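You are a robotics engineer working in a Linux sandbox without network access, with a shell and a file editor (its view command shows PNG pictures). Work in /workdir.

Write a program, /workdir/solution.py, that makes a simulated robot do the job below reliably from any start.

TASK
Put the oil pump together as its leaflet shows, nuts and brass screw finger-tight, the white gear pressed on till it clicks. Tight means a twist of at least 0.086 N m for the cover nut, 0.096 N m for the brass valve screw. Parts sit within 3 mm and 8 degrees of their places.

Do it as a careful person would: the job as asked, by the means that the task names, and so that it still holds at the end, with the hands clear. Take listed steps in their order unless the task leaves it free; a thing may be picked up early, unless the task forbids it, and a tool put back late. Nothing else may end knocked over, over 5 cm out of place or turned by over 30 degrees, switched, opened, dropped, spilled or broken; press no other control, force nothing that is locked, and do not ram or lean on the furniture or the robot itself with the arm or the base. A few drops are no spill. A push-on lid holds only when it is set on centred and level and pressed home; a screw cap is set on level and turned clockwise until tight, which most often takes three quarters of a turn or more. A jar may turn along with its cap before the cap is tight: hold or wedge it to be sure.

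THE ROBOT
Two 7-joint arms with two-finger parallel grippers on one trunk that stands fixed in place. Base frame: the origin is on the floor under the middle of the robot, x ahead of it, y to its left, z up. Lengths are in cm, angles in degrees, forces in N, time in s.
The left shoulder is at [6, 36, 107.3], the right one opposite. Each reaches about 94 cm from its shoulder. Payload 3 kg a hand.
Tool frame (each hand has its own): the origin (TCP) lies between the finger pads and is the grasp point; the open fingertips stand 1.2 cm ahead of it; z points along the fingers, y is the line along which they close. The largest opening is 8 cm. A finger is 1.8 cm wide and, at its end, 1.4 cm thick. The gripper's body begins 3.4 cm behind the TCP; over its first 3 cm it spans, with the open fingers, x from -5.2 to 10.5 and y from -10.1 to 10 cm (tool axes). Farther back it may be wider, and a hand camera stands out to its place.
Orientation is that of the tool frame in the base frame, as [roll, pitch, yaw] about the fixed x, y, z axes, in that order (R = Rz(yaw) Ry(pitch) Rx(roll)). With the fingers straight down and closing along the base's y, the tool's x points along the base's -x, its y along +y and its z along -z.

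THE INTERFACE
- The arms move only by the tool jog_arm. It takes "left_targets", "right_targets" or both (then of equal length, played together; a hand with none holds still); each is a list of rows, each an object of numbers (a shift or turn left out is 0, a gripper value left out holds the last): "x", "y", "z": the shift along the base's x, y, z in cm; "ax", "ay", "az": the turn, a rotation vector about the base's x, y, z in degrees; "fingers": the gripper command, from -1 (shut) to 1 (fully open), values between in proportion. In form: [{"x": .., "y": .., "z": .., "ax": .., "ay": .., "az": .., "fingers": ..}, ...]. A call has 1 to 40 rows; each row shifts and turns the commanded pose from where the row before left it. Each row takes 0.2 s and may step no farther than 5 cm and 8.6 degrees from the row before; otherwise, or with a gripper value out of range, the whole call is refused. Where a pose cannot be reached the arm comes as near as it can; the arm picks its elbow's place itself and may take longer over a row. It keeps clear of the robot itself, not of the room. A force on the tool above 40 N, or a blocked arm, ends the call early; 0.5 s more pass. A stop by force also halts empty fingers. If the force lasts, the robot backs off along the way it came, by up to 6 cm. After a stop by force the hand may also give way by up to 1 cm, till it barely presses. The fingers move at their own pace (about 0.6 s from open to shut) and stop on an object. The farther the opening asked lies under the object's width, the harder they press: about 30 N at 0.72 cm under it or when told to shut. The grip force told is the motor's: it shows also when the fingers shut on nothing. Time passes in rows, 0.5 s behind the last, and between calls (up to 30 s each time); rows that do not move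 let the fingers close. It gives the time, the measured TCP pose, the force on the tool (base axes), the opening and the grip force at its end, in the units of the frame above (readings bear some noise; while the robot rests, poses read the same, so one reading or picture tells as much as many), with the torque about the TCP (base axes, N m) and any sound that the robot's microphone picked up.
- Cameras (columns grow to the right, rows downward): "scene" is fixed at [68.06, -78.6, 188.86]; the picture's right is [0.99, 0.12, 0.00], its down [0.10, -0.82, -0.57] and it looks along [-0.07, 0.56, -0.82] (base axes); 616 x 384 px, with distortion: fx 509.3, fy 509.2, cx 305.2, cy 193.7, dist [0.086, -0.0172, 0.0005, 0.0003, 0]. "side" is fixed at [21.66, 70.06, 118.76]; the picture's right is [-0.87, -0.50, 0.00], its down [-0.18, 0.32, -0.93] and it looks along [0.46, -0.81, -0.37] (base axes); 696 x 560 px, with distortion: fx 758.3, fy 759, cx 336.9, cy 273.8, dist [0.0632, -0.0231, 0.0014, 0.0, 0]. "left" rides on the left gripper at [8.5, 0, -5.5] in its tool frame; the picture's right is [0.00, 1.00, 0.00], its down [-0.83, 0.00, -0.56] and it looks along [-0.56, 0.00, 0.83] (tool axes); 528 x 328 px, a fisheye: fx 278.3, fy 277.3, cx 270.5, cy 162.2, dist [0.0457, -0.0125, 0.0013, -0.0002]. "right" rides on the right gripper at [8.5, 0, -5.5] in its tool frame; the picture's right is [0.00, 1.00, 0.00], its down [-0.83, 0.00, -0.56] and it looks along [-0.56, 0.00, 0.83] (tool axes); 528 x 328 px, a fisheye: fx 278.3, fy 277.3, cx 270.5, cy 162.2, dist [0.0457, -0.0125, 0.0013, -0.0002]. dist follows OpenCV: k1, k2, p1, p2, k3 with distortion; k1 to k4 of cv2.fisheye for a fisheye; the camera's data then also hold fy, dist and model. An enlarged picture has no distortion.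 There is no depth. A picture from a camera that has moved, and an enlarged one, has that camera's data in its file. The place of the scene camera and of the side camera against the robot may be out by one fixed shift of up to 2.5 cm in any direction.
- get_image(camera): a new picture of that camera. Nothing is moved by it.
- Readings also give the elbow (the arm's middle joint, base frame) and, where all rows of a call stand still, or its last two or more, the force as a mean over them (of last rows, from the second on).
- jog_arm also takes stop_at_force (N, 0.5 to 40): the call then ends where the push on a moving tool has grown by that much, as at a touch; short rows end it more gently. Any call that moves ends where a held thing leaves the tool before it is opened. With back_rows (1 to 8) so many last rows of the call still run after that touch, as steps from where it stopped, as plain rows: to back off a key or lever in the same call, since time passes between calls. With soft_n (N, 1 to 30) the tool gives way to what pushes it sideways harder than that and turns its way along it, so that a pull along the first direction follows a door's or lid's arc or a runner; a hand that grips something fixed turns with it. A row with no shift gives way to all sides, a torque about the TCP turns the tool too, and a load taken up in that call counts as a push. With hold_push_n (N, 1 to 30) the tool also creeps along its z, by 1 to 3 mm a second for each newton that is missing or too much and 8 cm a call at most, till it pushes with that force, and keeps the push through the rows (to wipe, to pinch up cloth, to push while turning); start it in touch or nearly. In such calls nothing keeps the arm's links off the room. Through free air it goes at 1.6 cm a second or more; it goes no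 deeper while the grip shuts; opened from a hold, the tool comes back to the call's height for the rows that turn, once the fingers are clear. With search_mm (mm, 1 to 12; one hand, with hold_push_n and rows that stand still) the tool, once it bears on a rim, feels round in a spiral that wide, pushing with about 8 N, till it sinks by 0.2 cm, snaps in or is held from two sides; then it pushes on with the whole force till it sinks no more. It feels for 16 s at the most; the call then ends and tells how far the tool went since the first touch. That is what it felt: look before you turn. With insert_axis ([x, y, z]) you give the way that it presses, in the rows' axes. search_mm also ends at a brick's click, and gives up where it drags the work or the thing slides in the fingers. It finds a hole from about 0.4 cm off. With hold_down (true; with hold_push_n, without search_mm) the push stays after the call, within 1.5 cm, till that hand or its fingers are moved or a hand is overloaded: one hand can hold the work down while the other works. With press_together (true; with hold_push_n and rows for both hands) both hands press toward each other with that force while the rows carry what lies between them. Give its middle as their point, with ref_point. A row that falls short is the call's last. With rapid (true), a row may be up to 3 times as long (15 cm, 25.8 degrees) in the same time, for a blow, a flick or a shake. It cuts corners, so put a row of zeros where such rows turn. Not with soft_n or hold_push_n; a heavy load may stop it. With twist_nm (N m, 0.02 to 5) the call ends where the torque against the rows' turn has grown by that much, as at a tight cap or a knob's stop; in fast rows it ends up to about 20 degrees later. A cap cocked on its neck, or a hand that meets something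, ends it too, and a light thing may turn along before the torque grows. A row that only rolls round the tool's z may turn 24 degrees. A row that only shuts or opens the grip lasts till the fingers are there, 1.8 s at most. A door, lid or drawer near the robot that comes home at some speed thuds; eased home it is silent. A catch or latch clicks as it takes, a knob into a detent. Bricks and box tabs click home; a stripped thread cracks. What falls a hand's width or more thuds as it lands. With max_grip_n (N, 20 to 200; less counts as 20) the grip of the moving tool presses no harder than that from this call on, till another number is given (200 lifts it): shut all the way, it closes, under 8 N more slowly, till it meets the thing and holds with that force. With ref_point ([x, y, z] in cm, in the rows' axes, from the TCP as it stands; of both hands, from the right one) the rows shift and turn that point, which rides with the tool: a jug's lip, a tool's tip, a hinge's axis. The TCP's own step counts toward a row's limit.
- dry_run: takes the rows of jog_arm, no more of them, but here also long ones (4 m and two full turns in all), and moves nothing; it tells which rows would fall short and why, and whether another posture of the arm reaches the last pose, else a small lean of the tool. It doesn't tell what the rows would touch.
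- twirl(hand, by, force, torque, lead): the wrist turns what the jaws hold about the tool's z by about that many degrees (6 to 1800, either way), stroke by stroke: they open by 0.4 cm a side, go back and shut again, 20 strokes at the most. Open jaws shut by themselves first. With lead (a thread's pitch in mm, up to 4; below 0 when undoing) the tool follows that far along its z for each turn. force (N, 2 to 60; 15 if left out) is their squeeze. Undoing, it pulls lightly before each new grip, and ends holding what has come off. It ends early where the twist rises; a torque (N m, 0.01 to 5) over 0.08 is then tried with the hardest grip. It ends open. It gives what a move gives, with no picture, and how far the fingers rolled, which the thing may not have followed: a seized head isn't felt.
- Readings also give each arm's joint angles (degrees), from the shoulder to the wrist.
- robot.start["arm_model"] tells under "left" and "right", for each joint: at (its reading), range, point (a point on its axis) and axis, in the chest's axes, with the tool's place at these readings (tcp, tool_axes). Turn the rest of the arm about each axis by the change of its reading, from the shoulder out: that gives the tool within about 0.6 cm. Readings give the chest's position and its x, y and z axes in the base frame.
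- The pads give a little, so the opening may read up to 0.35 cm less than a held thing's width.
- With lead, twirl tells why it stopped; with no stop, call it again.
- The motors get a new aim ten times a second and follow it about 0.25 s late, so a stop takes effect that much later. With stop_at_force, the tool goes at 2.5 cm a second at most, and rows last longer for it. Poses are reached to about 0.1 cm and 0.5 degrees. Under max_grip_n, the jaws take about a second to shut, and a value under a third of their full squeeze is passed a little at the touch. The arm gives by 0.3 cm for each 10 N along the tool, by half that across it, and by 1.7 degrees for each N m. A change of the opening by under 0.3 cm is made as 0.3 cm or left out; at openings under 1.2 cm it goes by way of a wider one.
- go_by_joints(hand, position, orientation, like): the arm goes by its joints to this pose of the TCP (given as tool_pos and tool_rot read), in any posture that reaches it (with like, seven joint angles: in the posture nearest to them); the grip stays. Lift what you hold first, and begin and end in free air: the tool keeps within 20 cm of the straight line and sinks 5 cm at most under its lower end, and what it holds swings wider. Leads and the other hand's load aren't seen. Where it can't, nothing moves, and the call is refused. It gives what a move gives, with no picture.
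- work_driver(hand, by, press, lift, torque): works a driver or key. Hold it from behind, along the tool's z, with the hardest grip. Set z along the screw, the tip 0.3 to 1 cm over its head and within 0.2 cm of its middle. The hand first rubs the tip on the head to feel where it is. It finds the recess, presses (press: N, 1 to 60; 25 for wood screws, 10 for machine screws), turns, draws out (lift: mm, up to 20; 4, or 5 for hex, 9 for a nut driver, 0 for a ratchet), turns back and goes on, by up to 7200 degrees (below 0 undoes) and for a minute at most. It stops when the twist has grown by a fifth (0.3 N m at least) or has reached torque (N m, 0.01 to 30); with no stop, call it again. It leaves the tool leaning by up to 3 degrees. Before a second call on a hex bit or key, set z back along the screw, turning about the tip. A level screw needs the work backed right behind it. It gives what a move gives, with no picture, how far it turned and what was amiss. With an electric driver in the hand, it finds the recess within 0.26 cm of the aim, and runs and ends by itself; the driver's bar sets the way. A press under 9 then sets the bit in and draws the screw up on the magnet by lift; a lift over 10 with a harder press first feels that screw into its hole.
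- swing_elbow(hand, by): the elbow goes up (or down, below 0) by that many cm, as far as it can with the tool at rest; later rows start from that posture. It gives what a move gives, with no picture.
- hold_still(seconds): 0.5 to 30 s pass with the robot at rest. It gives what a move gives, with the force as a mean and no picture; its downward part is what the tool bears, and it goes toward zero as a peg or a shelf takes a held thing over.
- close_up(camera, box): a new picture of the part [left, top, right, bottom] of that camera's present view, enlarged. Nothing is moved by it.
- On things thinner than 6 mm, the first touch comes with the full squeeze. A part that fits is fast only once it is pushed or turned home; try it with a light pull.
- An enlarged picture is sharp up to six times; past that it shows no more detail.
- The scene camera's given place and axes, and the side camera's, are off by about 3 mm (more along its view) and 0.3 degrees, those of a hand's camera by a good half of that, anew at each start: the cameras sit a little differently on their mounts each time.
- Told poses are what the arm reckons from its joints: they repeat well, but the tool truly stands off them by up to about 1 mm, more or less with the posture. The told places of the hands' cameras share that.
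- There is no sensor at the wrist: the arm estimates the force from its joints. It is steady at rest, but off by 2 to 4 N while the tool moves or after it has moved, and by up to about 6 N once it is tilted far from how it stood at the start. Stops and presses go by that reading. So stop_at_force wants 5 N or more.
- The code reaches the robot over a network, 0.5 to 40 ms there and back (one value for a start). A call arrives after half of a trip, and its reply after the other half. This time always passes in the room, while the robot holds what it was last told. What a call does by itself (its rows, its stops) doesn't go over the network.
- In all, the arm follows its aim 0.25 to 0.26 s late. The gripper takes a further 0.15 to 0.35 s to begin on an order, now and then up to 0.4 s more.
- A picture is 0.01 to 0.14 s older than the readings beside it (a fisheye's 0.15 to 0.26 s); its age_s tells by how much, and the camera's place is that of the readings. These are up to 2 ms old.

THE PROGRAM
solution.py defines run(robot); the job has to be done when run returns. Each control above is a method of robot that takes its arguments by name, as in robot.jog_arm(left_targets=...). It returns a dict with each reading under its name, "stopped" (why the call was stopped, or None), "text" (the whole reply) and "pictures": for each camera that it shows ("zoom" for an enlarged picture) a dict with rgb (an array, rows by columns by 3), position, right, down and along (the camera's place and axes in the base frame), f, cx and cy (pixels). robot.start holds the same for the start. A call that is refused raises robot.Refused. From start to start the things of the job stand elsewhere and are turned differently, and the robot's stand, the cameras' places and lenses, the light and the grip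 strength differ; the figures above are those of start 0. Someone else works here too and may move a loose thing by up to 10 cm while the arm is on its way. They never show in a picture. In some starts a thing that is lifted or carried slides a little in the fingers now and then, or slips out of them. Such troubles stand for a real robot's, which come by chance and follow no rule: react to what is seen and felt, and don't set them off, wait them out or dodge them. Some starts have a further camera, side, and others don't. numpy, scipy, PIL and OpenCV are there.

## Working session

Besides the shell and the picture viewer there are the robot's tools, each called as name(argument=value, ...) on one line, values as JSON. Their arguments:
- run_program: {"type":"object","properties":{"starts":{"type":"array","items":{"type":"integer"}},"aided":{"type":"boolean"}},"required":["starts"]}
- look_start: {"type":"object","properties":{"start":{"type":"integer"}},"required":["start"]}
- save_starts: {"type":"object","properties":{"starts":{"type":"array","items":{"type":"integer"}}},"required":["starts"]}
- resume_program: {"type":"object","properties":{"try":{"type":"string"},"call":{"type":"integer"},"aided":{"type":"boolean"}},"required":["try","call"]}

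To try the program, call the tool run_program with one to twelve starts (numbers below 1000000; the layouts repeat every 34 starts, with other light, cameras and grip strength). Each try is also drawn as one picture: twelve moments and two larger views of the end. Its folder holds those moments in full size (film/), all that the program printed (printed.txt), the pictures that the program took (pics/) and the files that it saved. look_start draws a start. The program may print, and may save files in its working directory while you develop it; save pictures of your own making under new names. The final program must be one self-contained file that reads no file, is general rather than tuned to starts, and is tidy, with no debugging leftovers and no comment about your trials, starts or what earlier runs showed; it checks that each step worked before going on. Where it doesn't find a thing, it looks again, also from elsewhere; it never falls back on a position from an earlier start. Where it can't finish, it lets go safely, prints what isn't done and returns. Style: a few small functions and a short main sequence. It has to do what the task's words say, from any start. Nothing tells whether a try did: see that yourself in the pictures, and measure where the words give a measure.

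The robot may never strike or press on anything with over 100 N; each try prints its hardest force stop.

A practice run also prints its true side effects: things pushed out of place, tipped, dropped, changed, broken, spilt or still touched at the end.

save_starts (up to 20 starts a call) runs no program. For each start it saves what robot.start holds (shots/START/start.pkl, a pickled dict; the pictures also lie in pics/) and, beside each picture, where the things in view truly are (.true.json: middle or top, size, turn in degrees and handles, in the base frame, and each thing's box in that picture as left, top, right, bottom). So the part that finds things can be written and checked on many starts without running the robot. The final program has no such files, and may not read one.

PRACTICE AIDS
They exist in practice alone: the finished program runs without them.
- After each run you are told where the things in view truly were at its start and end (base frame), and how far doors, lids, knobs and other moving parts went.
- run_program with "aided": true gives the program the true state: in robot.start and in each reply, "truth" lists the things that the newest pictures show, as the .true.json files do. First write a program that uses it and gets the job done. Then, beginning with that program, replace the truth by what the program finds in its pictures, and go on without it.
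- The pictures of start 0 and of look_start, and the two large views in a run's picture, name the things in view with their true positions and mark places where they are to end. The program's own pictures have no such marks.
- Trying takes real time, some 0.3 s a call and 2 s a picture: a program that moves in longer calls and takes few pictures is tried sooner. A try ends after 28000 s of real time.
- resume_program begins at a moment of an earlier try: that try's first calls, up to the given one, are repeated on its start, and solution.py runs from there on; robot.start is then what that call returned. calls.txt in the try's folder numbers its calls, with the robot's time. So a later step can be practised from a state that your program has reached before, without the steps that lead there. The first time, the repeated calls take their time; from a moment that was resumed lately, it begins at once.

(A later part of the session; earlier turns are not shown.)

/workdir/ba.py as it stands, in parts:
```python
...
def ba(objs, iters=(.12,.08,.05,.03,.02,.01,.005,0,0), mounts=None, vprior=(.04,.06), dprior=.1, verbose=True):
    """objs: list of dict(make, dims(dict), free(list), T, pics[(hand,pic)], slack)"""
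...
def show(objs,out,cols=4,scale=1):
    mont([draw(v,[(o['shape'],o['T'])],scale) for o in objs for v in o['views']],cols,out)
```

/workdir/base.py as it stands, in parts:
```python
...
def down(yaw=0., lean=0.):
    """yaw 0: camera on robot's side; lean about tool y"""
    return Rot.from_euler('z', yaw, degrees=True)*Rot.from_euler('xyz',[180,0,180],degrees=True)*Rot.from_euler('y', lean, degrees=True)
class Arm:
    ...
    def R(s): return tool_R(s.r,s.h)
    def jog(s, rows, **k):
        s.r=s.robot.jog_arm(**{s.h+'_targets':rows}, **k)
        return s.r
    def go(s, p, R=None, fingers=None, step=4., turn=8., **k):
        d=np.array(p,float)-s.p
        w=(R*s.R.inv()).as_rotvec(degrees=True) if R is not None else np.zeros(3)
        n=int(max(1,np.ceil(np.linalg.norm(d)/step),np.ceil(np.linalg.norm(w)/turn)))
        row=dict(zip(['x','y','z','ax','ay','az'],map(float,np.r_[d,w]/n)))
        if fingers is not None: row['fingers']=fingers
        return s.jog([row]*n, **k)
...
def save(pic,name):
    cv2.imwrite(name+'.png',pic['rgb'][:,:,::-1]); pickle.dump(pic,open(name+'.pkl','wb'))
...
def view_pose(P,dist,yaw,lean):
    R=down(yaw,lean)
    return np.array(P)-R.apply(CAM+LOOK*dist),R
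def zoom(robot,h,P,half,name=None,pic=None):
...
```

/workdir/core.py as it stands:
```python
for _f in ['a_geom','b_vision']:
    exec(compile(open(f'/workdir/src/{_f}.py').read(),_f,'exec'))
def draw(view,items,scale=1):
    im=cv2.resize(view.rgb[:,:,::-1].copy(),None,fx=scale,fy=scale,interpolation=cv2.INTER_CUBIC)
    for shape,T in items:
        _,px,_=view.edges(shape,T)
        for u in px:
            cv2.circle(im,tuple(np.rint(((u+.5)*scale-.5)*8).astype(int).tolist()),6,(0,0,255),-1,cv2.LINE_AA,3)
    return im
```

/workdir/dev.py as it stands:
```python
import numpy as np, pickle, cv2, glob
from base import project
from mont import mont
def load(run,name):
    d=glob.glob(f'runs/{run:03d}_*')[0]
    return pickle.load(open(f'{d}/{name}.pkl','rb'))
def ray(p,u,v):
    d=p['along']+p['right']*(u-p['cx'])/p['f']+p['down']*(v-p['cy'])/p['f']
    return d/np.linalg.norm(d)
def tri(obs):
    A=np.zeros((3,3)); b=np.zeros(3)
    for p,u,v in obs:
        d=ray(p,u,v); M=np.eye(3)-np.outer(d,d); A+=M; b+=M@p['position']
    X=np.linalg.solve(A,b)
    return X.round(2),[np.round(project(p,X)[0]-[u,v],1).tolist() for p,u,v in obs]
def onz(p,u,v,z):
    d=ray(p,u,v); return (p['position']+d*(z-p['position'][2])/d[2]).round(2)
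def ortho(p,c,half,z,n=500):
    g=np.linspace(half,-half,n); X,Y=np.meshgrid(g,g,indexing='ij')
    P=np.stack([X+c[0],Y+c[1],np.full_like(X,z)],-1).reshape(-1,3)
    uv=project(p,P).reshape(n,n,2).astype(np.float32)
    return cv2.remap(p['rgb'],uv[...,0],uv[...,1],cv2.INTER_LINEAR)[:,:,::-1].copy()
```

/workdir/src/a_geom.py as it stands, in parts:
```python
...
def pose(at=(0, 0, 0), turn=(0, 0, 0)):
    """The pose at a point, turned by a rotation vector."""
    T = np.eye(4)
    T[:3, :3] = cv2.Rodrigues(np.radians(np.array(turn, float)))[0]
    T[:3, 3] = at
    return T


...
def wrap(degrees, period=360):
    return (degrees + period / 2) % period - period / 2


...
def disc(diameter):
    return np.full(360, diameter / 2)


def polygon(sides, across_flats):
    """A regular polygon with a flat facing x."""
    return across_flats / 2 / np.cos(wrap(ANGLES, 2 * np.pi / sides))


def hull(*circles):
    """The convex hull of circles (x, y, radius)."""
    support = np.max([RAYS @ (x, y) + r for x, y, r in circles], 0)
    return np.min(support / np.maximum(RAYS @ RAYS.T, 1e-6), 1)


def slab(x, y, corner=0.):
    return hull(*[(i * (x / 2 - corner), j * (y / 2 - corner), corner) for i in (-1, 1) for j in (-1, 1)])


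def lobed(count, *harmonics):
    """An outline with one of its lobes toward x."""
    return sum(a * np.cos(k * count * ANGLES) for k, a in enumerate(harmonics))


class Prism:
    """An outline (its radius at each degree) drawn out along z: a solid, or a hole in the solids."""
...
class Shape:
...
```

View /workdir/v/a.png

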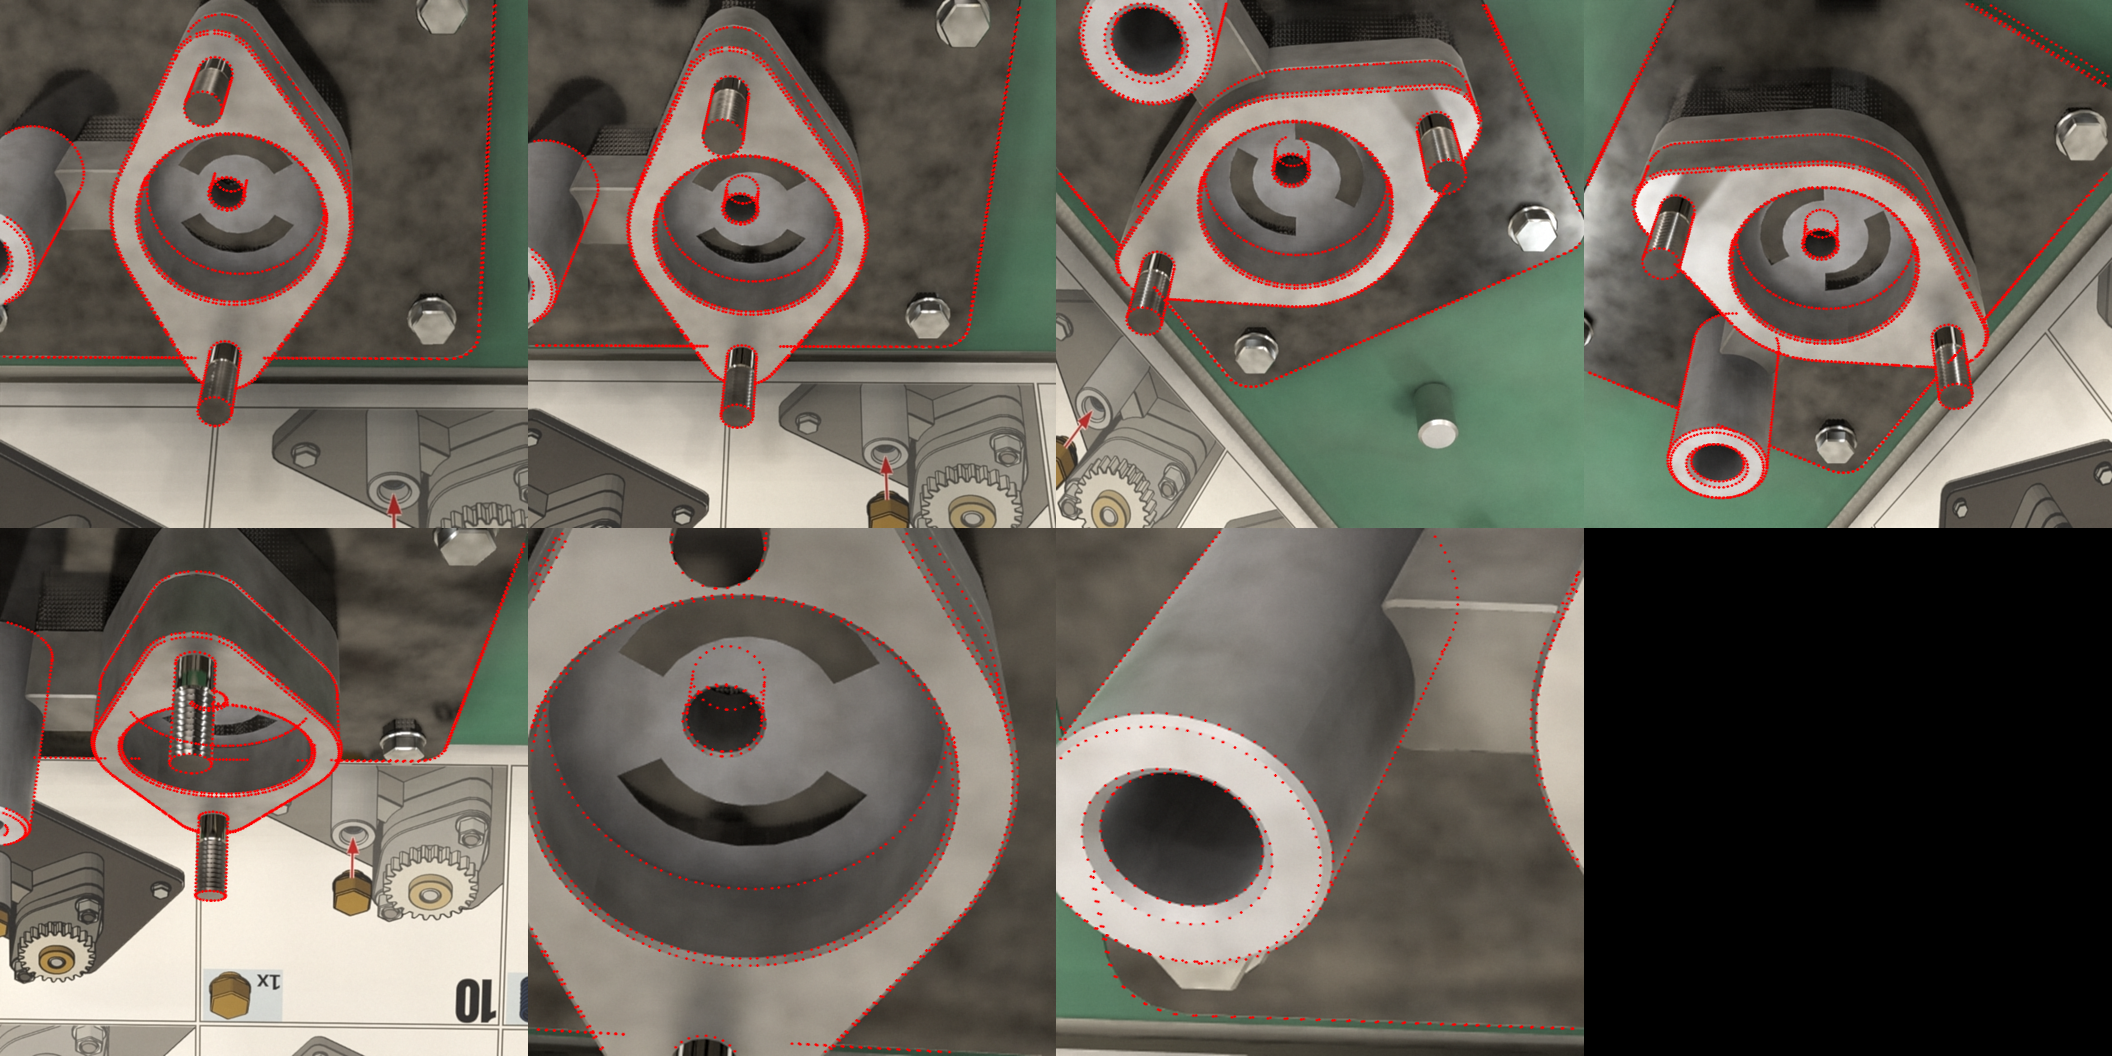

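```bash
cd /workdir; cat > fit1.py <<'E'
from ba import *
def body(R,ex,r,sx,zt,zm,bv,pd,zp,pb,hd,sd,zs,vy,vd,vb,vz,vbv,px,py,pc,pz,vo):
    fl=hull((0,0,R),(sx,-ex,r),(-sx,-ex,r))
    return Shape(Prism(fl,zm,zt,(0,bv),(0,ex)),Prism(fl,zm-1.2,zm,(0,0),(0,ex)),
       Prism(disc(pd),zp,zt,(0,pb),(0,ex),True),Prism(disc(hd),zp-1,zp,(0,.04),hole=True),
       Prism(disc(sd),zt,zs,(0,0),(sx,0)),Prism(disc(sd),zt,zs,(0,0),(-sx,0)),
       Prism(disc(vd),1.,vz,(0,vo),(0,vy)),Prism(disc(vb),1.,vz,(0,vbv),(0,vy),True),
       Prism(slab(px,py,.8),0,pz,(0,.05),(0,pc)))
B=dict(R=2.79,ex=.255,r=.99,sx=3.6,zt=3.75,zm=2.3,bv=.055,pd=4.27,zp=2.35,pb=.055,hd=.82,sd=.76,zs=5.9,vy=-5.0,vd=2.41,vb=1.28,vz=5.6,vbv=.105,px=11.2,py=14.6,pc=-.78,pz=.9,vo=.08)
def OR(d,h,bv,a0,a1,a2,a3,a4,bi): return Shape(Prism(disc(d),0,h,(bv,bv)),Prism(lobed(5,a0,a1,a2,a3,a4),0,h,(bi,bi),hole=True))
def IR(h,bv,a0,a1,a2,a3,a4,s,bi): return Shape(Prism(lobed(4,a0,a1,a2,a3,a4),0,h,(bv,bv)),Prism(polygon(4,s),0,h,(bi,bi),hole=True),spacing=.07)
def teeth(root,tip,w0,w1): return np.interp(np.abs(wrap(np.arange(360),15)),[w1*10,w0*10],[tip,root])
def G(root,tip,w0,w1,h,hd,hh,bv,b,bi): return Shape(Prism(teeth(root,tip,w0,w1),0,h),Prism(disc(hd),h,hh,(0,bv)),Prism(disc(b),0,hh,(bi,bi),hole=True))
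def N(fd,fh,fb,af,h,bv,b,bi): return Shape(Prism(disc(fd),0,fh,(fb,fb)),Prism(polygon(6,af),fh,h,(0,bv)),Prism(disc(b),0,h,(bi,bi),hole=True),spacing=.05)
def BS(td,z0,fd,z1,fb,af,h,bv): return Shape(Prism(disc(td),0,z0),Prism(disc(fd),z0,z1,(fb,fb)),Prism(polygon(6,af),z1,h,(0,bv)),spacing=.05)
def PL(d,h,bv,b0): return Shape(Prism(disc(d),0,h,(b0,bv)),spacing=.04)
def SP(d,h,b): return Shape(Prism(disc(d),0,h),Prism(disc(b),0,h,hole=True),spacing=.04)
def CV(R,r,sx,h,bv,bd,bh,bb,b,bi,hd,hb):
    return Shape(Prism(hull((0,0,R),(sx,0,r),(-sx,0,r)),0,h,(bv,bv)),Prism(disc(bd),h,bh,(0,bb)),Prism(disc(b),0,bh,(0,bi),hole=True),*[Prism(disc(hd),0,h,(0,hb),(s*sx,0),True) for s in(1,-1)])
def SH(pd,z1,s,z2,d,z3,td,h,bv,b2,b3): return Shape(Prism(disc(pd),1.0,z1),Prism(polygon(4,s),z1,z2),Prism(disc(d),z2,z3,(b2,b3)),Prism(disc(td),z3,h,(0,bv)),spacing=.05)
def HO(d,h,b,bv): return Shape(Prism(disc(d),0,h,(0,bv)),Prism(disc(b),0,h,hole=True),Prism(disc(.8),0,1.5),Prism(disc(1.2),2.9,4.9))
def O(name,make,dims,at,yaw,run,h,names,fix=(),**k):
    return dict(name=name,make=make,dims=dims,T=pose(at,(0,0,yaw)),pics=[(h,load(run,n)) for n in names],free=[d for d in dims if d not in fix],**k)
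objs=[O('body',body,B,[75.7,-4.2,75.2],0,4,'left',['body_0','body_2','body_3','body_4','body_5','pocket_1','valve_0'],('px','py')),
 O('ir',IR,dict(h=1.4,bv=.03,a0=1.15,a1=.25,a2=0,a3=0,a4=0,s=.87,bi=.03),[74.9,28.8,74],-81,4,'left',['ir_0','ir_1','ir_2']),
 O('bs',BS,dict(td=1.2,z0=.6,fd=1.95,z1=.85,fb=.04,af=1.9,h=1.9,bv=.07),[65.6,12.1,75.2],-55-30,4,'left',['bs_0','bs_1','bs_2']),
 O('pl',PL,dict(d=1.2,h=1.8,bv=.1,b0=.1),[76.7,6.2,75.2],0,4,'left',['pl_1','pl_2']),
 O('sp',SP,dict(d=1.2,h=1.9,b=.9),[77.8,14,75.2],0,4,'left',['sp_1','sp_2']),
 O('ho',HO,dict(d=2.6,h=1,b=1.05,bv=.03),[77,21.5,75.2],0,4,'left',['sh_0','sh_1','sh_2','sh_3','shb_0','shb_1']),
 O('or',OR,dict(d=4.2,h=1.4,bv=.04,a0=1.55,a1=.22,a2=0,a3=0,a4=0,bi=.04),[62.7,-18,75.2],-109,4,'right',['or0_0','or0_1','or0_2']),
 O('g',G,dict(root=2.15,tip=2.5,w0=.45,w1=.15,h=1.,hd=2.3,hh=1.4,bv=.04,b=1.05,bi=.04),[63.2,-32.1,75.2],-116,4,'right',['g0_0','g0_1','g0_2']),
 O('n',N,dict(fd=1.7,fh=.2,fb=.04,af=1.3,h=1.1,bv=.06,b=.85,bi=.06),[66.6,-9,75.2],40-30,4,'right',['n0_0','n0_1','n0_2']),
 O('cv',CV,dict(R=2.75,r=1.,sx=3.6,h=.9,bv=.05,bd=2.3,bh=1.7,bb=.04,b=1.25,bi=.04,hd=.88,hb=.04),[74.5,-23.8,75.2],33,5,'right',['cv_%d'%i for i in range(5)]),
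 O('sh',SH,dict(pd=.78,z1=1.5,s=.82,z2=2.9,d=1.2,z3=4.9,td=1.0,h=6.2,bv=.1,b2=.04,b3=.04),[77.2,21.55,75.2],0,4,'left',['sh_1','sh_2','sh_3','shb_0','shb_1','sht_0','sht_1','sht_2'],slack=[1,1,.05,5,5,5]),
]
objs[-1]['T']=pose([77,21.5,75.2],(-1.5,5,0))
if __name__=='__main__':
    m=ba(objs[:1],iters=(.15,.1,.05,.03,.02,.01,0,0),dprior=.05,mounts={'left':np.array([.1,-.04,-.2,0,0,0])})
    m['right']=np.array([0.,0,0,0,0,0])
    m=ba(objs,iters=(.2,.15,.1,.08,.06,.05,.04,.03,.02,.015,.01,0,0,0),dprior=.03,mounts=m,vprior=(.04,.04))
    show(objs[1:5],'v/a.png'); show(objs[6:10],'v/b.png'); show([objs[5],objs[10]],'v/c.png')
E
time python3 fit1.py | sed 's/np.float64//g'
```

```text
body [75.7  -4.14 75.29] -0.3 0.1 agree [(0.76), (0.74), (0.77), (0.78), (0.72), (0.73), (0.65)]
     R=2.797(2), ex=0.258(2), r=0.995(2), sx=3.600(3), zt=3.749(8), zm=2.275(9), bv=0.060(1), pd=4.381(3), zp=2.328(8), pb=-0.002(2), hd=0.815(4), sd=0.759(3), zs=5.832(9), vy=-4.993(4), vd=2.401(4), vb=1.279(4), vz=5.467(9), vbv=0.009(3), px=11.200, py=14.600, pc=-0.792(4), pz=0.958(9), vo=-0.018(4)
     err [0.074 0.054 0.123 0.106 0.089 0.063]
left [ 0.151 -0.075 -0.065 -0.299  0.066 -0.115] [0.037 0.035 0.039 0.046 0.067 0.087]
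body [75.69 -4.12 75.47] -0.2 0.2 agree [(0.76), (0.74), (0.77), (0.79), (0.72), (0.74), (0.67)]
     R=2.798(2), ex=0.257(2), r=0.995(2), sx=3.600(3), zt=3.761(5), zm=2.282(6), bv=0.060(1), pd=4.381(3), zp=2.335(5), pb=0.001(3), hd=0.815(4), sd=0.759(3), zs=5.846(7), vy=-4.991(3), vd=2.399(3), vb=1.276(4), vz=5.495(6), vbv=0.018(3), px=11.200, py=14.600, pc=-0.791(4), pz=0.959(7), vo=-0.002(2)
     err [0.082 0.086 0.101 0.071 0.062 0.055]
ir [75.02 28.86 73.93] -81.1 0.0 agree [(0.77), (0.74), (0.77)]
     h=1.346(2), bv=-0.008(2), a0=1.209(2), a1=0.221(1), a2=0.000(1), a3=-0.000(1), a4=-0.000(1), s=0.905(2), bi=0.006(2)
     err [0.103 0.026 0.044 0.028 0.042 0.004]
bs [65.61 12.2  75.23] -85.4 0.0 agree [(0.71), (0.75), (0.73)]
     td=1.251(8), z0=0.682(8), fd=2.018(6), z1=0.844(6), fb=0.080(4), af=1.912(4), h=1.870(7), bv=0.089(1)
     err [0.099 0.061 0.024 0.012 0.032 0.012]
pl [76.82  6.2  75.2 ] 20.4 0.0 agree [(0.75), (0.78)]
     d=1.235(5), h=1.813(12), bv=0.103(2), b0=0.088(12)
     err [0.006 0.034 0.04  0.012 0.004 0.005]
sp [77.9  14.01 75.19] 12.9 0.0 agree [(0.48), (0.51)]
     d=1.203(5), h=1.755(8), b=0.930(7)
     err [0.041 0.034 0.022 0.011 0.015 0.013]
ho [77.06 21.54 75.23] 13.7 0.1 agree [(0.6), (0.59), (0.56), (0.56), (0.59), (0.59)]
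     d=2.625(4), h=0.995(2), b=1.041(7), bv=-0.000(1)
     err [0.079 0.038 0.037 0.032 0.026 0.012]
or [ 62.84 -17.98  75.26] -108.8 0.1 agree [(0.88), (0.74), (0.66)]
     d=4.198(4), h=1.322(2), bv=-0.040(1), a0=1.552(2), a1=0.220(1), a2=-0.007(1), a3=0.001(1), a4=-0.001(1), bi=-0.003(3)
     err [0.029 0.084 0.053 0.126 0.011 0.021]
g [ 63.32 -32.09  75.26] -116.4 0.1 agree [(0.81), (0.77), (0.72)]
     root=2.182(5), tip=2.547(5), w0=0.575(7), w1=0.230(6), h=0.861(4), hd=2.333(5), hh=1.360(5), bv=-0.003(2), b=1.077(4), bi=0.001(3)
     err [0.008 0.01  0.041 0.031 0.011 0.014]
n [66.62 -8.93 75.21] 9.7 0.0 agree [(0.67), (0.63), (0.63)]
     fd=1.726(4), fh=0.241(3), fb=0.045(1), af=1.298(3), h=1.087(4), bv=-0.020(3), b=0.876(3), bi=0.001(2)
     err [0.024 0.03  0.082 0.021 0.014 0.015]
cv [ 74.56 -23.74  75.29] 32.4 0.1 agree [(0.76), (0.77), (0.79), (0.82), (0.81)]
     R=2.727(2), r=0.999(2), sx=3.640(3), h=0.785(4), bv=0.002(2), bd=2.395(4), bh=1.627(4), bb=-0.001(3), b=1.290(8), bi=0.016(5), hd=0.895(4), hb=-0.007(3)
     err [0.052 0.083 0.09  0.091 0.029 0.053]
sh [77.01 21.53 75.16] 1.7 7.0 agree [(0.7), (0.6), (0.64), (0.61), (0.66), (0.73), (0.67), (0.65)]
     pd=0.774(3), z1=1.530(3), s=0.754(2), z2=2.954(4), d=1.194(2), z3=4.887(6), td=1.004(2), h=6.199(8), bv=0.000(1), b2=0.002(2), b3=0.081(1)
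     err [0.099 0.046 0.074 0.013 0.042 0.029]
left [ 0.169  0.103 -0.242 -0.118  0.096 -0.193] [0.026 0.02  0.02  0.03  0.035 0.039]
right [-0.14   0.145 -0.31   0.357 -0.11   0.172] [0.034 0.024 0.024 0.036 0.051 0.058]
real	0m40.576s
user	1m1.814s
sys	0m1.129s
```

```bash
cd /workdir; cat base.py > solution.py; cat >> solution.py <<'E'
def run(robot):
    L=Arm(robot,'left'); R=Arm(robot,'right')
    r=L.go([50,35,105],down()); R.r=r
    def pr(t): print(t,R.r['t'],R.p,R.r['right_tool_rot'],R.r['right_wrist_force'],R.r['right_torque'],R.r['stopped'])
    R.go([72,-5,92],down()); pr('go')
    for i in range(3):
        R.r=robot.hold_still(seconds=.5); pr('still')
    for i in range(3):
        R.jog([{'x':0}]); pr('zero')
    for d in [.02,.02,.02,.02,.05,.05,.1,.1,-.1,-.1,-.05,-.05,-.02,-.02,-.02,.3,-.3,1,-1]:
        R.jog([{'x':d}]); pr('x%g'%d)
    for d in [.05,.05,.1,.1,-.1,-.1,-.05,-.05,.3,-.3]:
        R.jog([{'y':d}]); pr('y%g'%d)
    for i in range(4):
        R.jog([{'z':-.5}]*2); pr('z-1')
    for i in range(4):
        R.go([72,-5,88],down()); pr('servo')
    R.jog([{'z':1}]*2,stop_at_force=8); pr('z+2 slow')
    R.jog([{'z':-1}]*2,stop_at_force=8); pr('z-2 slow')
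    def shots(A,nm,P,half,views):
        for i,(dist,yaw,lean) in enumerate(views):
            p,Q=view_pose(P,dist,yaw,lean)
            r=A.go(p,Q); A.r=robot.hold_still(seconds=.7)
            print(nm,i,p.round(1),r['stopped'],np.round(A.p-p,2),np.round(A.p-r[A.h+'_tool_pos'],2))
            zoom(robot,A.h,P,half,f'{nm}_{i}')
    def fingers(A):
        for k,f in enumerate([1,-0.25,-1]):
            A.jog([{'fingers':f}]*4); A.r=robot.hold_still(seconds=.5); w=A.r[A.h+'_gripper_width']
            for s in ([-1,1] if f==1 else [0]):
                z=zoom(robot,A.h,A.p+A.R.apply([0,s*(w/2+.5),0]),2 if f!=-.25 else 3.4)
                z['tool']=(A.p,A.R.as_matrix(),w); save(z,f'f{A.h}_{k}_{s}')
        A.jog([{'fingers':1}]*4)
    VB=[(19,0,0),(19,45,0),(19,90,0),(19,-45,0),(19,-90,0),(19,0,-25),(22,0,-40),(19,30,-20),(19,-30,-20),(26,0,0),(26,0,-20),(17,0,-10)]
    shots(R,'rb',[75.7,-4.8,79.5],6,VB)
    R.go([70,-22,95],down())
    V=[(17,0,20),(16,0,0),(16,90,0),(16,-90,0),(18,0,-30),(18,90,-30)]
    shots(R,'or',[62.7,-18,75.9],2.5,V)
    shots(R,'g',[63.2,-32.1,75.9],2.9,V)
    shots(R,'n',[66.6,-9,75.7],1.3,V[:2]+V[3:5]+[(18,-60,-30)])
    R.go([58,-20,84],down()); fingers(R)
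    r=R.go([45,-45,110],down()); L.r=r
    L.go([66,5,95],down())
    shots(L,'lb',[75.7,-4.8,79.5],6,VB[:6])
    L.go([66,10,92],down())
    V=[(16,0,5),(16,60,0),(16,-60,0),(18,0,-30),(18,-70,-30)]
    shots(L,'bs',[65.6,12.1,76.1],1.6,V)
    shots(L,'pl',[76.7,6.2,76.1],1.4,[(18,0,0),(18,-60,0),(18,0,-30)])
    shots(L,'sp',[77.8,14,76.1],1.4,[(18,0,0),(18,-60,0),(18,0,-30)])
    L.go([70,25,92],down())
    shots(L,'ir',[74.9,28.8,74.7],1.8,[(18,0,10),(18,-60,0),(18,-120,0),(18,0,-30),(18,-70,-30)])
    L.go([60,14,84],down()); fingers(L)
E
```

```text
(no output)
```

run_program(starts=[0])

```text
start 0: the program ran to its end; ended at 227 s after 288 calls; force stops 2, the hardest at 53 N; side effects: none; picture: runs/006_start0/film.png
truly, at the start (base frame, cm): outer rotor middle [62.7, -18.0, 75.9], turned -109.0 degrees; inner rotor middle [74.9, 28.8, 74.7], turned -81.0 degrees; pump shaft middle [77.0, 21.5, 78.3], turned -90.0 degrees; pump cover middle [74.5, -23.8, 76.0], turned 123.0 degrees; relief plunger middle [76.7, 6.2, 76.1], turned -119.0 degrees; blue relief spring middle [77.8, 14.0, 76.1], turned 37.0 degrees; cover nut middle [66.6, -9.0, 75.7], turned 40.0 degrees; cover nut middle [83.7, -35.7, 74.8], turned 64.0 degrees; white drive gear middle [63.2, -32.1, 75.9], turned -116.0 degrees; brass valve screw middle [65.6, 12.1, 76.1], turned -55.0 degrees; oil pump body middle [75.7, -5.0, 78.2], turned -90.0 degrees; oil pump leaflet middle [93.1, -5.0, 87.3], turned -90.0 degrees
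truly, at the end (base frame, cm): outer rotor middle [62.7, -18.0, 75.9], turned -109.0 degrees; inner rotor middle [74.9, 28.8, 74.7], turned -81.0 degrees; pump shaft middle [77.0, 21.5, 78.3], turned -90.0 degrees; pump cover middle [74.5, -23.8, 76.0], turned 123.0 degrees; relief plunger middle [76.7, 6.2, 76.1], turned -119.0 degrees; blue relief spring middle [77.8, 14.0, 76.1], turned 37.0 degrees; cover nut middle [66.6, -9.0, 75.7], turned 40.0 degrees; cover nut middle [83.7, -35.7, 74.8], turned 64.0 degrees; white drive gear middle [63.2, -32.1, 75.9], turned -116.0 degrees; brass valve screw middle [65.6, 12.1, 76.1], turned -55.0 degrees; oil pump body middle [75.7, -5.0, 78.2], turned -90.0 degrees; oil pump leaflet middle [93.1, -5.0, 87.3], turned -90.0 degrees
2] None [-0.05  6.61  0.39] [0. 0. 0.]
g 0 [ 65.1 -32.1  84.3] None [-2.49 14.62 -0.69] [0. 0. 0.]
g 1 [ 62.7 -32.1  83.6] None [-0.06 14.62 -0.02] [0. 0. 0.]
g 2 [ 63.2 -32.6  83.6] None [-0.55 15.11 -0.02] [0. 0. 0.]
g 3 [ 63.2 -31.6  83.6] None [-5.200e-01  1.381e+01 -1.000e-02] [ 0.01 -0.01  0.  ]
g 4 [ 57.1 -32.1  83.2] None [ 5.57 14.3   0.4 ] [0. 0. 0.]
g 5 [ 63.2 -38.2  83.2] None [-0.52 20.39  0.4 ] [0. 0. 0.]
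n 0 [68.5 -9.  84.1] None [-5.86 -8.8  -0.48] [0. 0. 0.]
n 1 [66.1 -9.  83.4] None [-3.43 -8.8   0.19] [0. 0. 0.]
n 2 [66.6 -8.5 83.4] None [-0.04  0.01  0.03] [ 0.    0.   -0.01]
n 3 [60.5 -9.  83. ] None [6.02 0.45 0.45] [-0.01 -0.04  0.05]
n 4 [63.6 -3.7 83. ] None [ 2.96 -4.71  0.45] [-0.01  0.   -0.01]
lb 0 [73.5 -4.8 89.7] None [-8.34 11.38  5.83] [0.   0.   0.01]
lb 1 [74.2 -6.3 89.7] None [-8.97 12.92  5.83] [0. 0. 0.]
lb 2 [75.7 -7.  89.7] None [-10.51  13.55   5.83] [0. 0. 0.]
lb 3 [74.2 -3.3 89.7] None [-8.96  9.84  5.83] [0.01 0.   0.  ]
lb 4 [75.7 -2.6 89.7] None [-10.51   9.21   5.83] [0. 0. 0.]
lb 5 [69.4 -4.8 87.8] None [-4.22 11.38  7.71] [0. 0. 0.]
bs 0 [65.8 12.1 83.8] None [0.12 0.23 0.08] [-0.04  0.05  0.03]
bs 1 [65.4 11.7 83.8] None [-0.1  -0.23 -0.07] [ 0.03  0.03 -0.05]
bs 2 [65.4 12.5 83.8] stopped in row 11 (right hand): the force on the tool passed its limit at 53 N (the readings are from after the stop) (hand on the other arm); the commanded pose is now the measured one [1.08 0.07 0.21] [0.04 0.05 0.  ]
bs 3 [59.5 12.1 83.4] stopped in row 4 (left hand): the force on the tool passed its limit at 50 N (the readings are from after the stop) (hand on the other arm); the commanded pose is now the measured one [4.66 1.18 0.76] [ 0.02 -0.07  0.02]
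bs 4 [63.5 17.8 83.4] None [-0.02 -0.03 -0.02] [-0.01  0.    0.  ]
pl 0 [75.1  6.2 85.5] None [0.   0.02 0.05] [ 0.   -0.03  0.02]
pl 1 [75.9  7.6 85.5] None [ 0.01 -0.06 -0.03] [0.01 0.   0.01]
pl 2 [70.6  6.2 83.4] None [ 0.    0.   -0.08] [-0.01 -0.04 -0.04]
sp 0 [76.2 14.  85.5] None [-0.01 -0.03  0.03] [ 0.01 -0.04  0.02]
sp 1 [77.  15.4 85.5] None [-0.01  0.05  0.07] [ 0.01 -0.01  0.01]
sp 2 [71.7 14.  83.4] None [-0.07 -0.02 -0.1 ] [-0.01 -0.02 -0.11]
ir 0 [74.9 28.8 84.2] None [-0.01 -0.02  0.01] [0.   0.   0.01]
ir 1 [74.1 30.2 84.1] None [ 0.11 -0.05 -0.02] [0.01 0.04 0.  ]
ir 2 [75.7 30.2 84.1] None [-0.02  0.11 -0.05] [0.01 0.   0.03]
ir 3 [68.8 28.8 82. ] None [0.04 0.04 0.  ] [-0.01 -0.04  0.  ]
ir 4 [72.8 34.5 82. ] None [-0.06  0.04  0.03] [-0.01 -0.02 -0.02]
```

```bash
cd /workdir; d=$(ls -d runs/* | tail -1); head -52 $d/printed.txt
```

```text
go 4.6 [72.02 -5.01 92.14] [-180.0, 0.1, -180.0] [-1.0, 0.2, -1.2] [-0.06, -0.16, -0.11] None
still 5.7 [72.01 -5.01 92.12] [-180.0, 0.1, -180.0] [-0.9, 0.3, -1.2] [-0.07, -0.16, -0.11] None
still 6.7 [72.01 -5.01 92.12] [-180.0, 0.1, -180.0] [-0.9, 0.3, -1.2] [-0.08, -0.15, -0.1] None
still 7.8 [72.02 -5.01 92.12] [-180.0, 0.1, -180.0] [-0.9, 0.5, -1.2] [-0.09, -0.16, -0.11] None
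zero 9.2 [72.05 -5.   91.99] [-180.0, 0.0, -180.0] [-0.7, 0.3, -0.2] [-0.06, -0.15, -0.03] None
zero 10.0 [72.05 -4.99 92.  ] [-180.0, 0.1, -180.0] [-0.5, 0.3, -0.2] [-0.06, -0.13, -0.03] None
zero 10.7 [72.05 -4.99 92.  ] [-180.0, 0.1, -180.0] [-0.5, 0.2, -0.2] [-0.05, -0.13, -0.03] None
x0.02 11.4 [72.05 -4.99 92.  ] [-180.0, 0.1, -180.0] [-0.7, 0.3, -0.2] [-0.06, -0.15, -0.03] None
x0.02 12.2 [72.05 -4.99 92.  ] [-180.0, 0.1, -180.0] [-0.7, 0.3, -0.1] [-0.06, -0.15, -0.03] None
x0.02 12.9 [72.05 -4.99 92.  ] [-180.0, 0.1, -180.0] [-0.7, 0.3, -0.2] [-0.05, -0.16, -0.03] None
x0.02 13.7 [72.05 -4.99 92.  ] [-180.0, 0.1, -180.0] [-0.7, 0.2, -0.2] [-0.05, -0.16, -0.04] None
x0.05 14.4 [72.14 -5.   92.01] [-180.0, 0.1, -180.0] [-0.8, 1.0, -0.7] [-0.21, -0.17, -0.03] None
x0.05 15.1 [72.13 -5.   92.  ] [-180.0, 0.1, -180.0] [-0.7, 1.1, -0.6] [-0.22, -0.17, -0.03] None
x0.1 15.9 [72.23 -4.98 92.01] [-180.0, 0.1, -180.0] [-1.0, 1.1, -0.3] [-0.26, -0.2, -0.07] None
x0.1 16.6 [72.35 -4.97 92.02] [-180.0, 0.0, -180.0] [-1.9, 0.9, -0.7] [-0.25, -0.32, -0.07] None
x-0.1 17.4 [72.24 -4.99 92.  ] [-180.0, 0.1, -180.0] [-1.1, 1.3, -0.1] [-0.18, -0.23, -0.07] None
x-0.1 18.1 [72.11 -4.99 91.99] [-180.0, 0.0, -180.0] [-0.8, 1.6, 0.1] [-0.19, -0.15, -0.05] None
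x-0.05 18.8 [72.13 -4.98 92.01] [-180.0, 0.1, -180.0] [-0.6, 1.6, 0.1] [-0.2, -0.13, -0.04] None
x-0.05 19.6 [72.02 -5.01 91.99] [-180.0, 0.0, -180.0] [0.2, 1.9, 0.6] [-0.18, -0.03, -0.05] None
x-0.02 20.3 [72.04 -5.   92.02] [-180.0, 0.1, -180.0] [0.2, 1.8, 0.4] [-0.18, -0.03, -0.04] None
x-0.02 21.0 [72.04 -5.   92.02] [-180.0, 0.1, -180.0] [0.3, 1.9, 0.5] [-0.18, -0.02, -0.05] None
x-0.02 21.8 [72.04 -5.   92.02] [-180.0, 0.1, -180.0] [0.3, 1.9, 0.4] [-0.19, -0.01, -0.05] None
x0.3 22.5 [72.3  -4.96 92.07] [-180.0, 0.1, -180.0] [-2.1, 0.9, 0.3] [-0.22, -0.36, -0.03] None
x-0.3 23.2 [71.98 -5.   92.01] [-180.0, 0.1, -180.0] [-0.1, 1.9, -0.8] [-0.14, -0.15, -0.04] None
x1 24.0 [72.97 -4.98 91.99] [-180.0, 0.0, -180.0] [-2.2, 0.0, 0.1] [-0.15, -0.32, 0.0] None
x-1 24.7 [72.03 -4.96 91.94] [-180.0, 0.1, -180.0] [-0.1, 1.6, -1.7] [-0.23, -0.03, -0.02] None
y0.05 25.4 [72.04 -4.96 91.97] [-180.0, 0.1, -180.0] [-0.6, 1.7, -1.7] [-0.23, -0.07, -0.02] None
y0.05 26.2 [72.05 -4.87 91.96] [-180.0, 0.1, -180.0] [-1.2, 0.9, -1.9] [-0.17, -0.17, -0.03] None
y0.1 26.9 [72.02 -4.77 92.06] [-180.0, 0.1, -180.0] [-1.7, 0.0, -2.5] [-0.07, -0.25, -0.08] None
y0.1 27.7 [72.01 -4.66 91.96] [-180.0, 0.1, -180.0] [-1.1, 0.3, -1.4] [-0.08, -0.21, -0.03] None
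y-0.1 28.4 [72.02 -4.76 91.98] [-180.0, 0.1, -180.0] [-0.9, 1.2, -2.1] [-0.13, -0.14, -0.05] None
y-0.1 29.1 [72.03 -4.89 91.98] [-180.0, 0.1, -180.0] [-1.5, 1.1, -1.4] [-0.16, -0.15, -0.04] None
y-0.05 29.9 [72.03 -4.87 91.99] [-180.0, 0.1, -180.0] [-1.4, 1.3, -1.2] [-0.17, -0.15, -0.04] None
y-0.05 30.6 [72.05 -4.96 91.96] [-180.0, 0.1, -180.0] [-1.4, 1.3, -1.3] [-0.19, -0.08, -0.04] None
y0.3 31.4 [72.02 -4.67 92.02] [-180.0, 0.1, -180.0] [-0.9, -0.6, -1.1] [0.03, -0.19, 0.02] None
y-0.3 32.1 [72.05 -5.02 91.97] [-180.0, 0.0, -180.0] [-0.1, 1.3, -1.1] [-0.24, 0.0, 0.04] None
z-1 33.0 [72.05 -5.   91.04] [-180.0, 0.0, -180.0] [-0.8, 0.7, 0.2] [-0.14, -0.2, 0.12] None
z-1 34.0 [71.98 -5.02 90.03] [-180.0, 0.0, -180.0] [-0.7, 1.7, 1.0] [-0.23, -0.21, 0.04] None
z-1 34.9 [72.02 -5.   89.02] [-180.0, 0.1, -180.0] [-0.3, 2.0, 0.9] [-0.26, -0.14, 0.09] None
z-1 35.8 [72.01 -5.01 88.03] [-180.0, 0.0, -180.0] [-0.9, 2.2, 2.1] [-0.26, -0.21, 0.0] None
servo 36.6 [72.01 -5.01 87.98] [-180.0, 0.0, -180.0] [-0.9, 2.0, 1.8] [-0.25, -0.22, -0.01] None
servo 37.3 [72.01 -5.01 87.99] [-180.0, 0.1, -180.0] [-0.9, 2.1, 1.9] [-0.26, -0.22, 0.0] None
servo 38.0 [71.98 -4.9  87.99] [-180.0, 0.1, -180.0] [-0.6, 1.8, 1.2] [-0.2, -0.27, -0.04] None
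servo 38.8 [72.   -5.02 88.  ] [-180.0, 0.1, -180.0] [-1.3, 2.4, 1.5] [-0.29, -0.29, -0.07] None
z+2 slow 40.1 [71.99 -5.   90.05] [-180.0, 0.1, -180.0] [-1.1, 0.9, -2.6] [-0.14, -0.17, -0.17] None
z-2 slow 41.5 [72.01 -5.03 88.08] [-180.0, 0.1, -180.0] [0.2, 1.4, 0.2] [-0.17, -0.09, -0.01] None
rb 0 [73.5 -4.8 89.7] None [-0.05 -0.03 -0.06] [-0.01  0.01  0.06]
rb 1 [74.2 -6.3 89.7] None [0.03 0.04 0.04] [ 0.03 -0.02 -0.02]
rb 2 [75.7 -7.  89.7] None [-0.01  0.04 -0.06] [ 0.    0.01 -0.03]
rb 3 [74.2 -3.3 89.7] None [-0.01  0.   -0.03] [ 0.   -0.12  0.  ]
rb 4 [75.7 -2.6 89.7] None [ 0.    0.03 -0.05] [ 0.01 -0.02  0.01]
rb 5 [69.4 -4.8 87.8] None [0.06 0.04 0.01] [-0.02  0.04 -0.03]
```

```bash
cd /workdir; d=$(ls -d runs/* | tail -1); sed -n 52,72p $d/printed.txt; sed -n 1,400p $d/calls.txt | sed -n 95,135p | tr '\n' ';'
```

```text
rb 5 [69.4 -4.8 87.8] None [0.06 0.04 0.01] [-0.02  0.04 -0.03]
rb 6 [64.6 -4.8 86.7] None [-0.03  0.04  0.03] [ 0.01 -0.04  0.02]
rb 7 [70.9 -7.6 88.4] None [ 0.01  0.02 -0.04] [ 0.03 -0.05 -0.01]
rb 8 [70.9 -2.  88.4] None [ 0.02 -0.02  0.03] [-0.01  0.05 -0.02]
rb 9 [69.6 -4.8 95.5] None [-0.    0.   -0.07] [0.03 0.02 0.03]
rb 10 [64.5 -4.8 92.5] None [-0.03  0.02  0.08] [0.04 0.   0.  ]
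rb 11 [73.2 -4.8 87.8] None [ 0.04 -0.03 -0.05] [-0.04  0.05  0.03]
or 0 [ 64.6 -18.   84.3] None [-0.02  0.04 -0.04] [-0.01 -0.02  0.02]
or 1 [ 62.2 -18.   83.6] None [ 0.1  -0.08 -0.01] [0.01 0.03 0.02]
or 2 [ 62.7 -18.5  83.6] None [-0.09  0.08  0.01] [ 0.   -0.02  0.01]
or 3 [ 62.7 -17.5  83.6] None [-0.04  0.09  0.03] [0. 0. 0.]
or 4 [ 56.6 -18.   83.2] None [6.04 0.52 0.39] [ 0.07  0.04 -0.03]
or 5 [ 62.7 -24.1  83.2] None [-0.05  6.61  0.39] [0. 0. 0.]
g 0 [ 65.1 -32.1  84.3] None [-2.49 14.62 -0.69] [0. 0. 0.]
g 1 [ 62.7 -32.1  83.6] None [-0.06 14.62 -0.02] [0. 0. 0.]
g 2 [ 63.2 -32.6  83.6] None [-0.55 15.11 -0.02] [0. 0. 0.]
g 3 [ 63.2 -31.6  83.6] None [-5.200e-01  1.381e+01 -1.000e-02] [ 0.01 -0.01  0.  ]
g 4 [ 57.1 -32.1  83.2] None [ 5.57 14.3   0.4 ] [0. 0. 0.]
g 5 [ 63.2 -38.2  83.2] None [-0.52 20.39  0.4 ] [0. 0. 0.]
n 0 [68.5 -9.  84.1] None [-5.86 -8.8  -0.48] [0. 0. 0.]
n 1 [66.1 -9.  83.4] None [-3.43 -8.8   0.19] [0. 0. 0.]
95 79.3 s close_up;96 80.8 s jog_arm;97 82.3 s jog_arm;98 83.6 s hold_still;99 83.6 s get_image;100 83.7 s close_up;101 84.8 s jog_arm;102 86.0 s hold_still;103 86.1 s get_image;104 86.1 s close_up;105 89.1 s jog_arm;106 90.3 s hold_still;107 90.4 s get_image;108 90.4 s close_up;109 96.6 s jog_arm;110 97.8 s hold_still;111 97.8 s get_image;112 97.9 s close_up;113 99.4 s jog_arm;114 100.6 s hold_still;115 100.7 s get_image;116 100.7 s close_up;117 101.5 s jog_arm;118 102.7 s hold_still;119 102.8 s get_image;120 102.8 s close_up;121 103.6 s jog_arm;122 104.8 s hold_still;123 104.8 s get_image;124 104.9 s close_up;125 105.7 s jog_arm;126 106.9 s hold_still;127 107.0 s get_image;128 107.0 s close_up;129 107.8 s jog_arm;130 109.0 s hold_still;131 109.0 s get_image;132 109.1 s close_up;133 109.8 s jog_arm;134 111.1 s hold_still;135 111.1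 s get_image;
```

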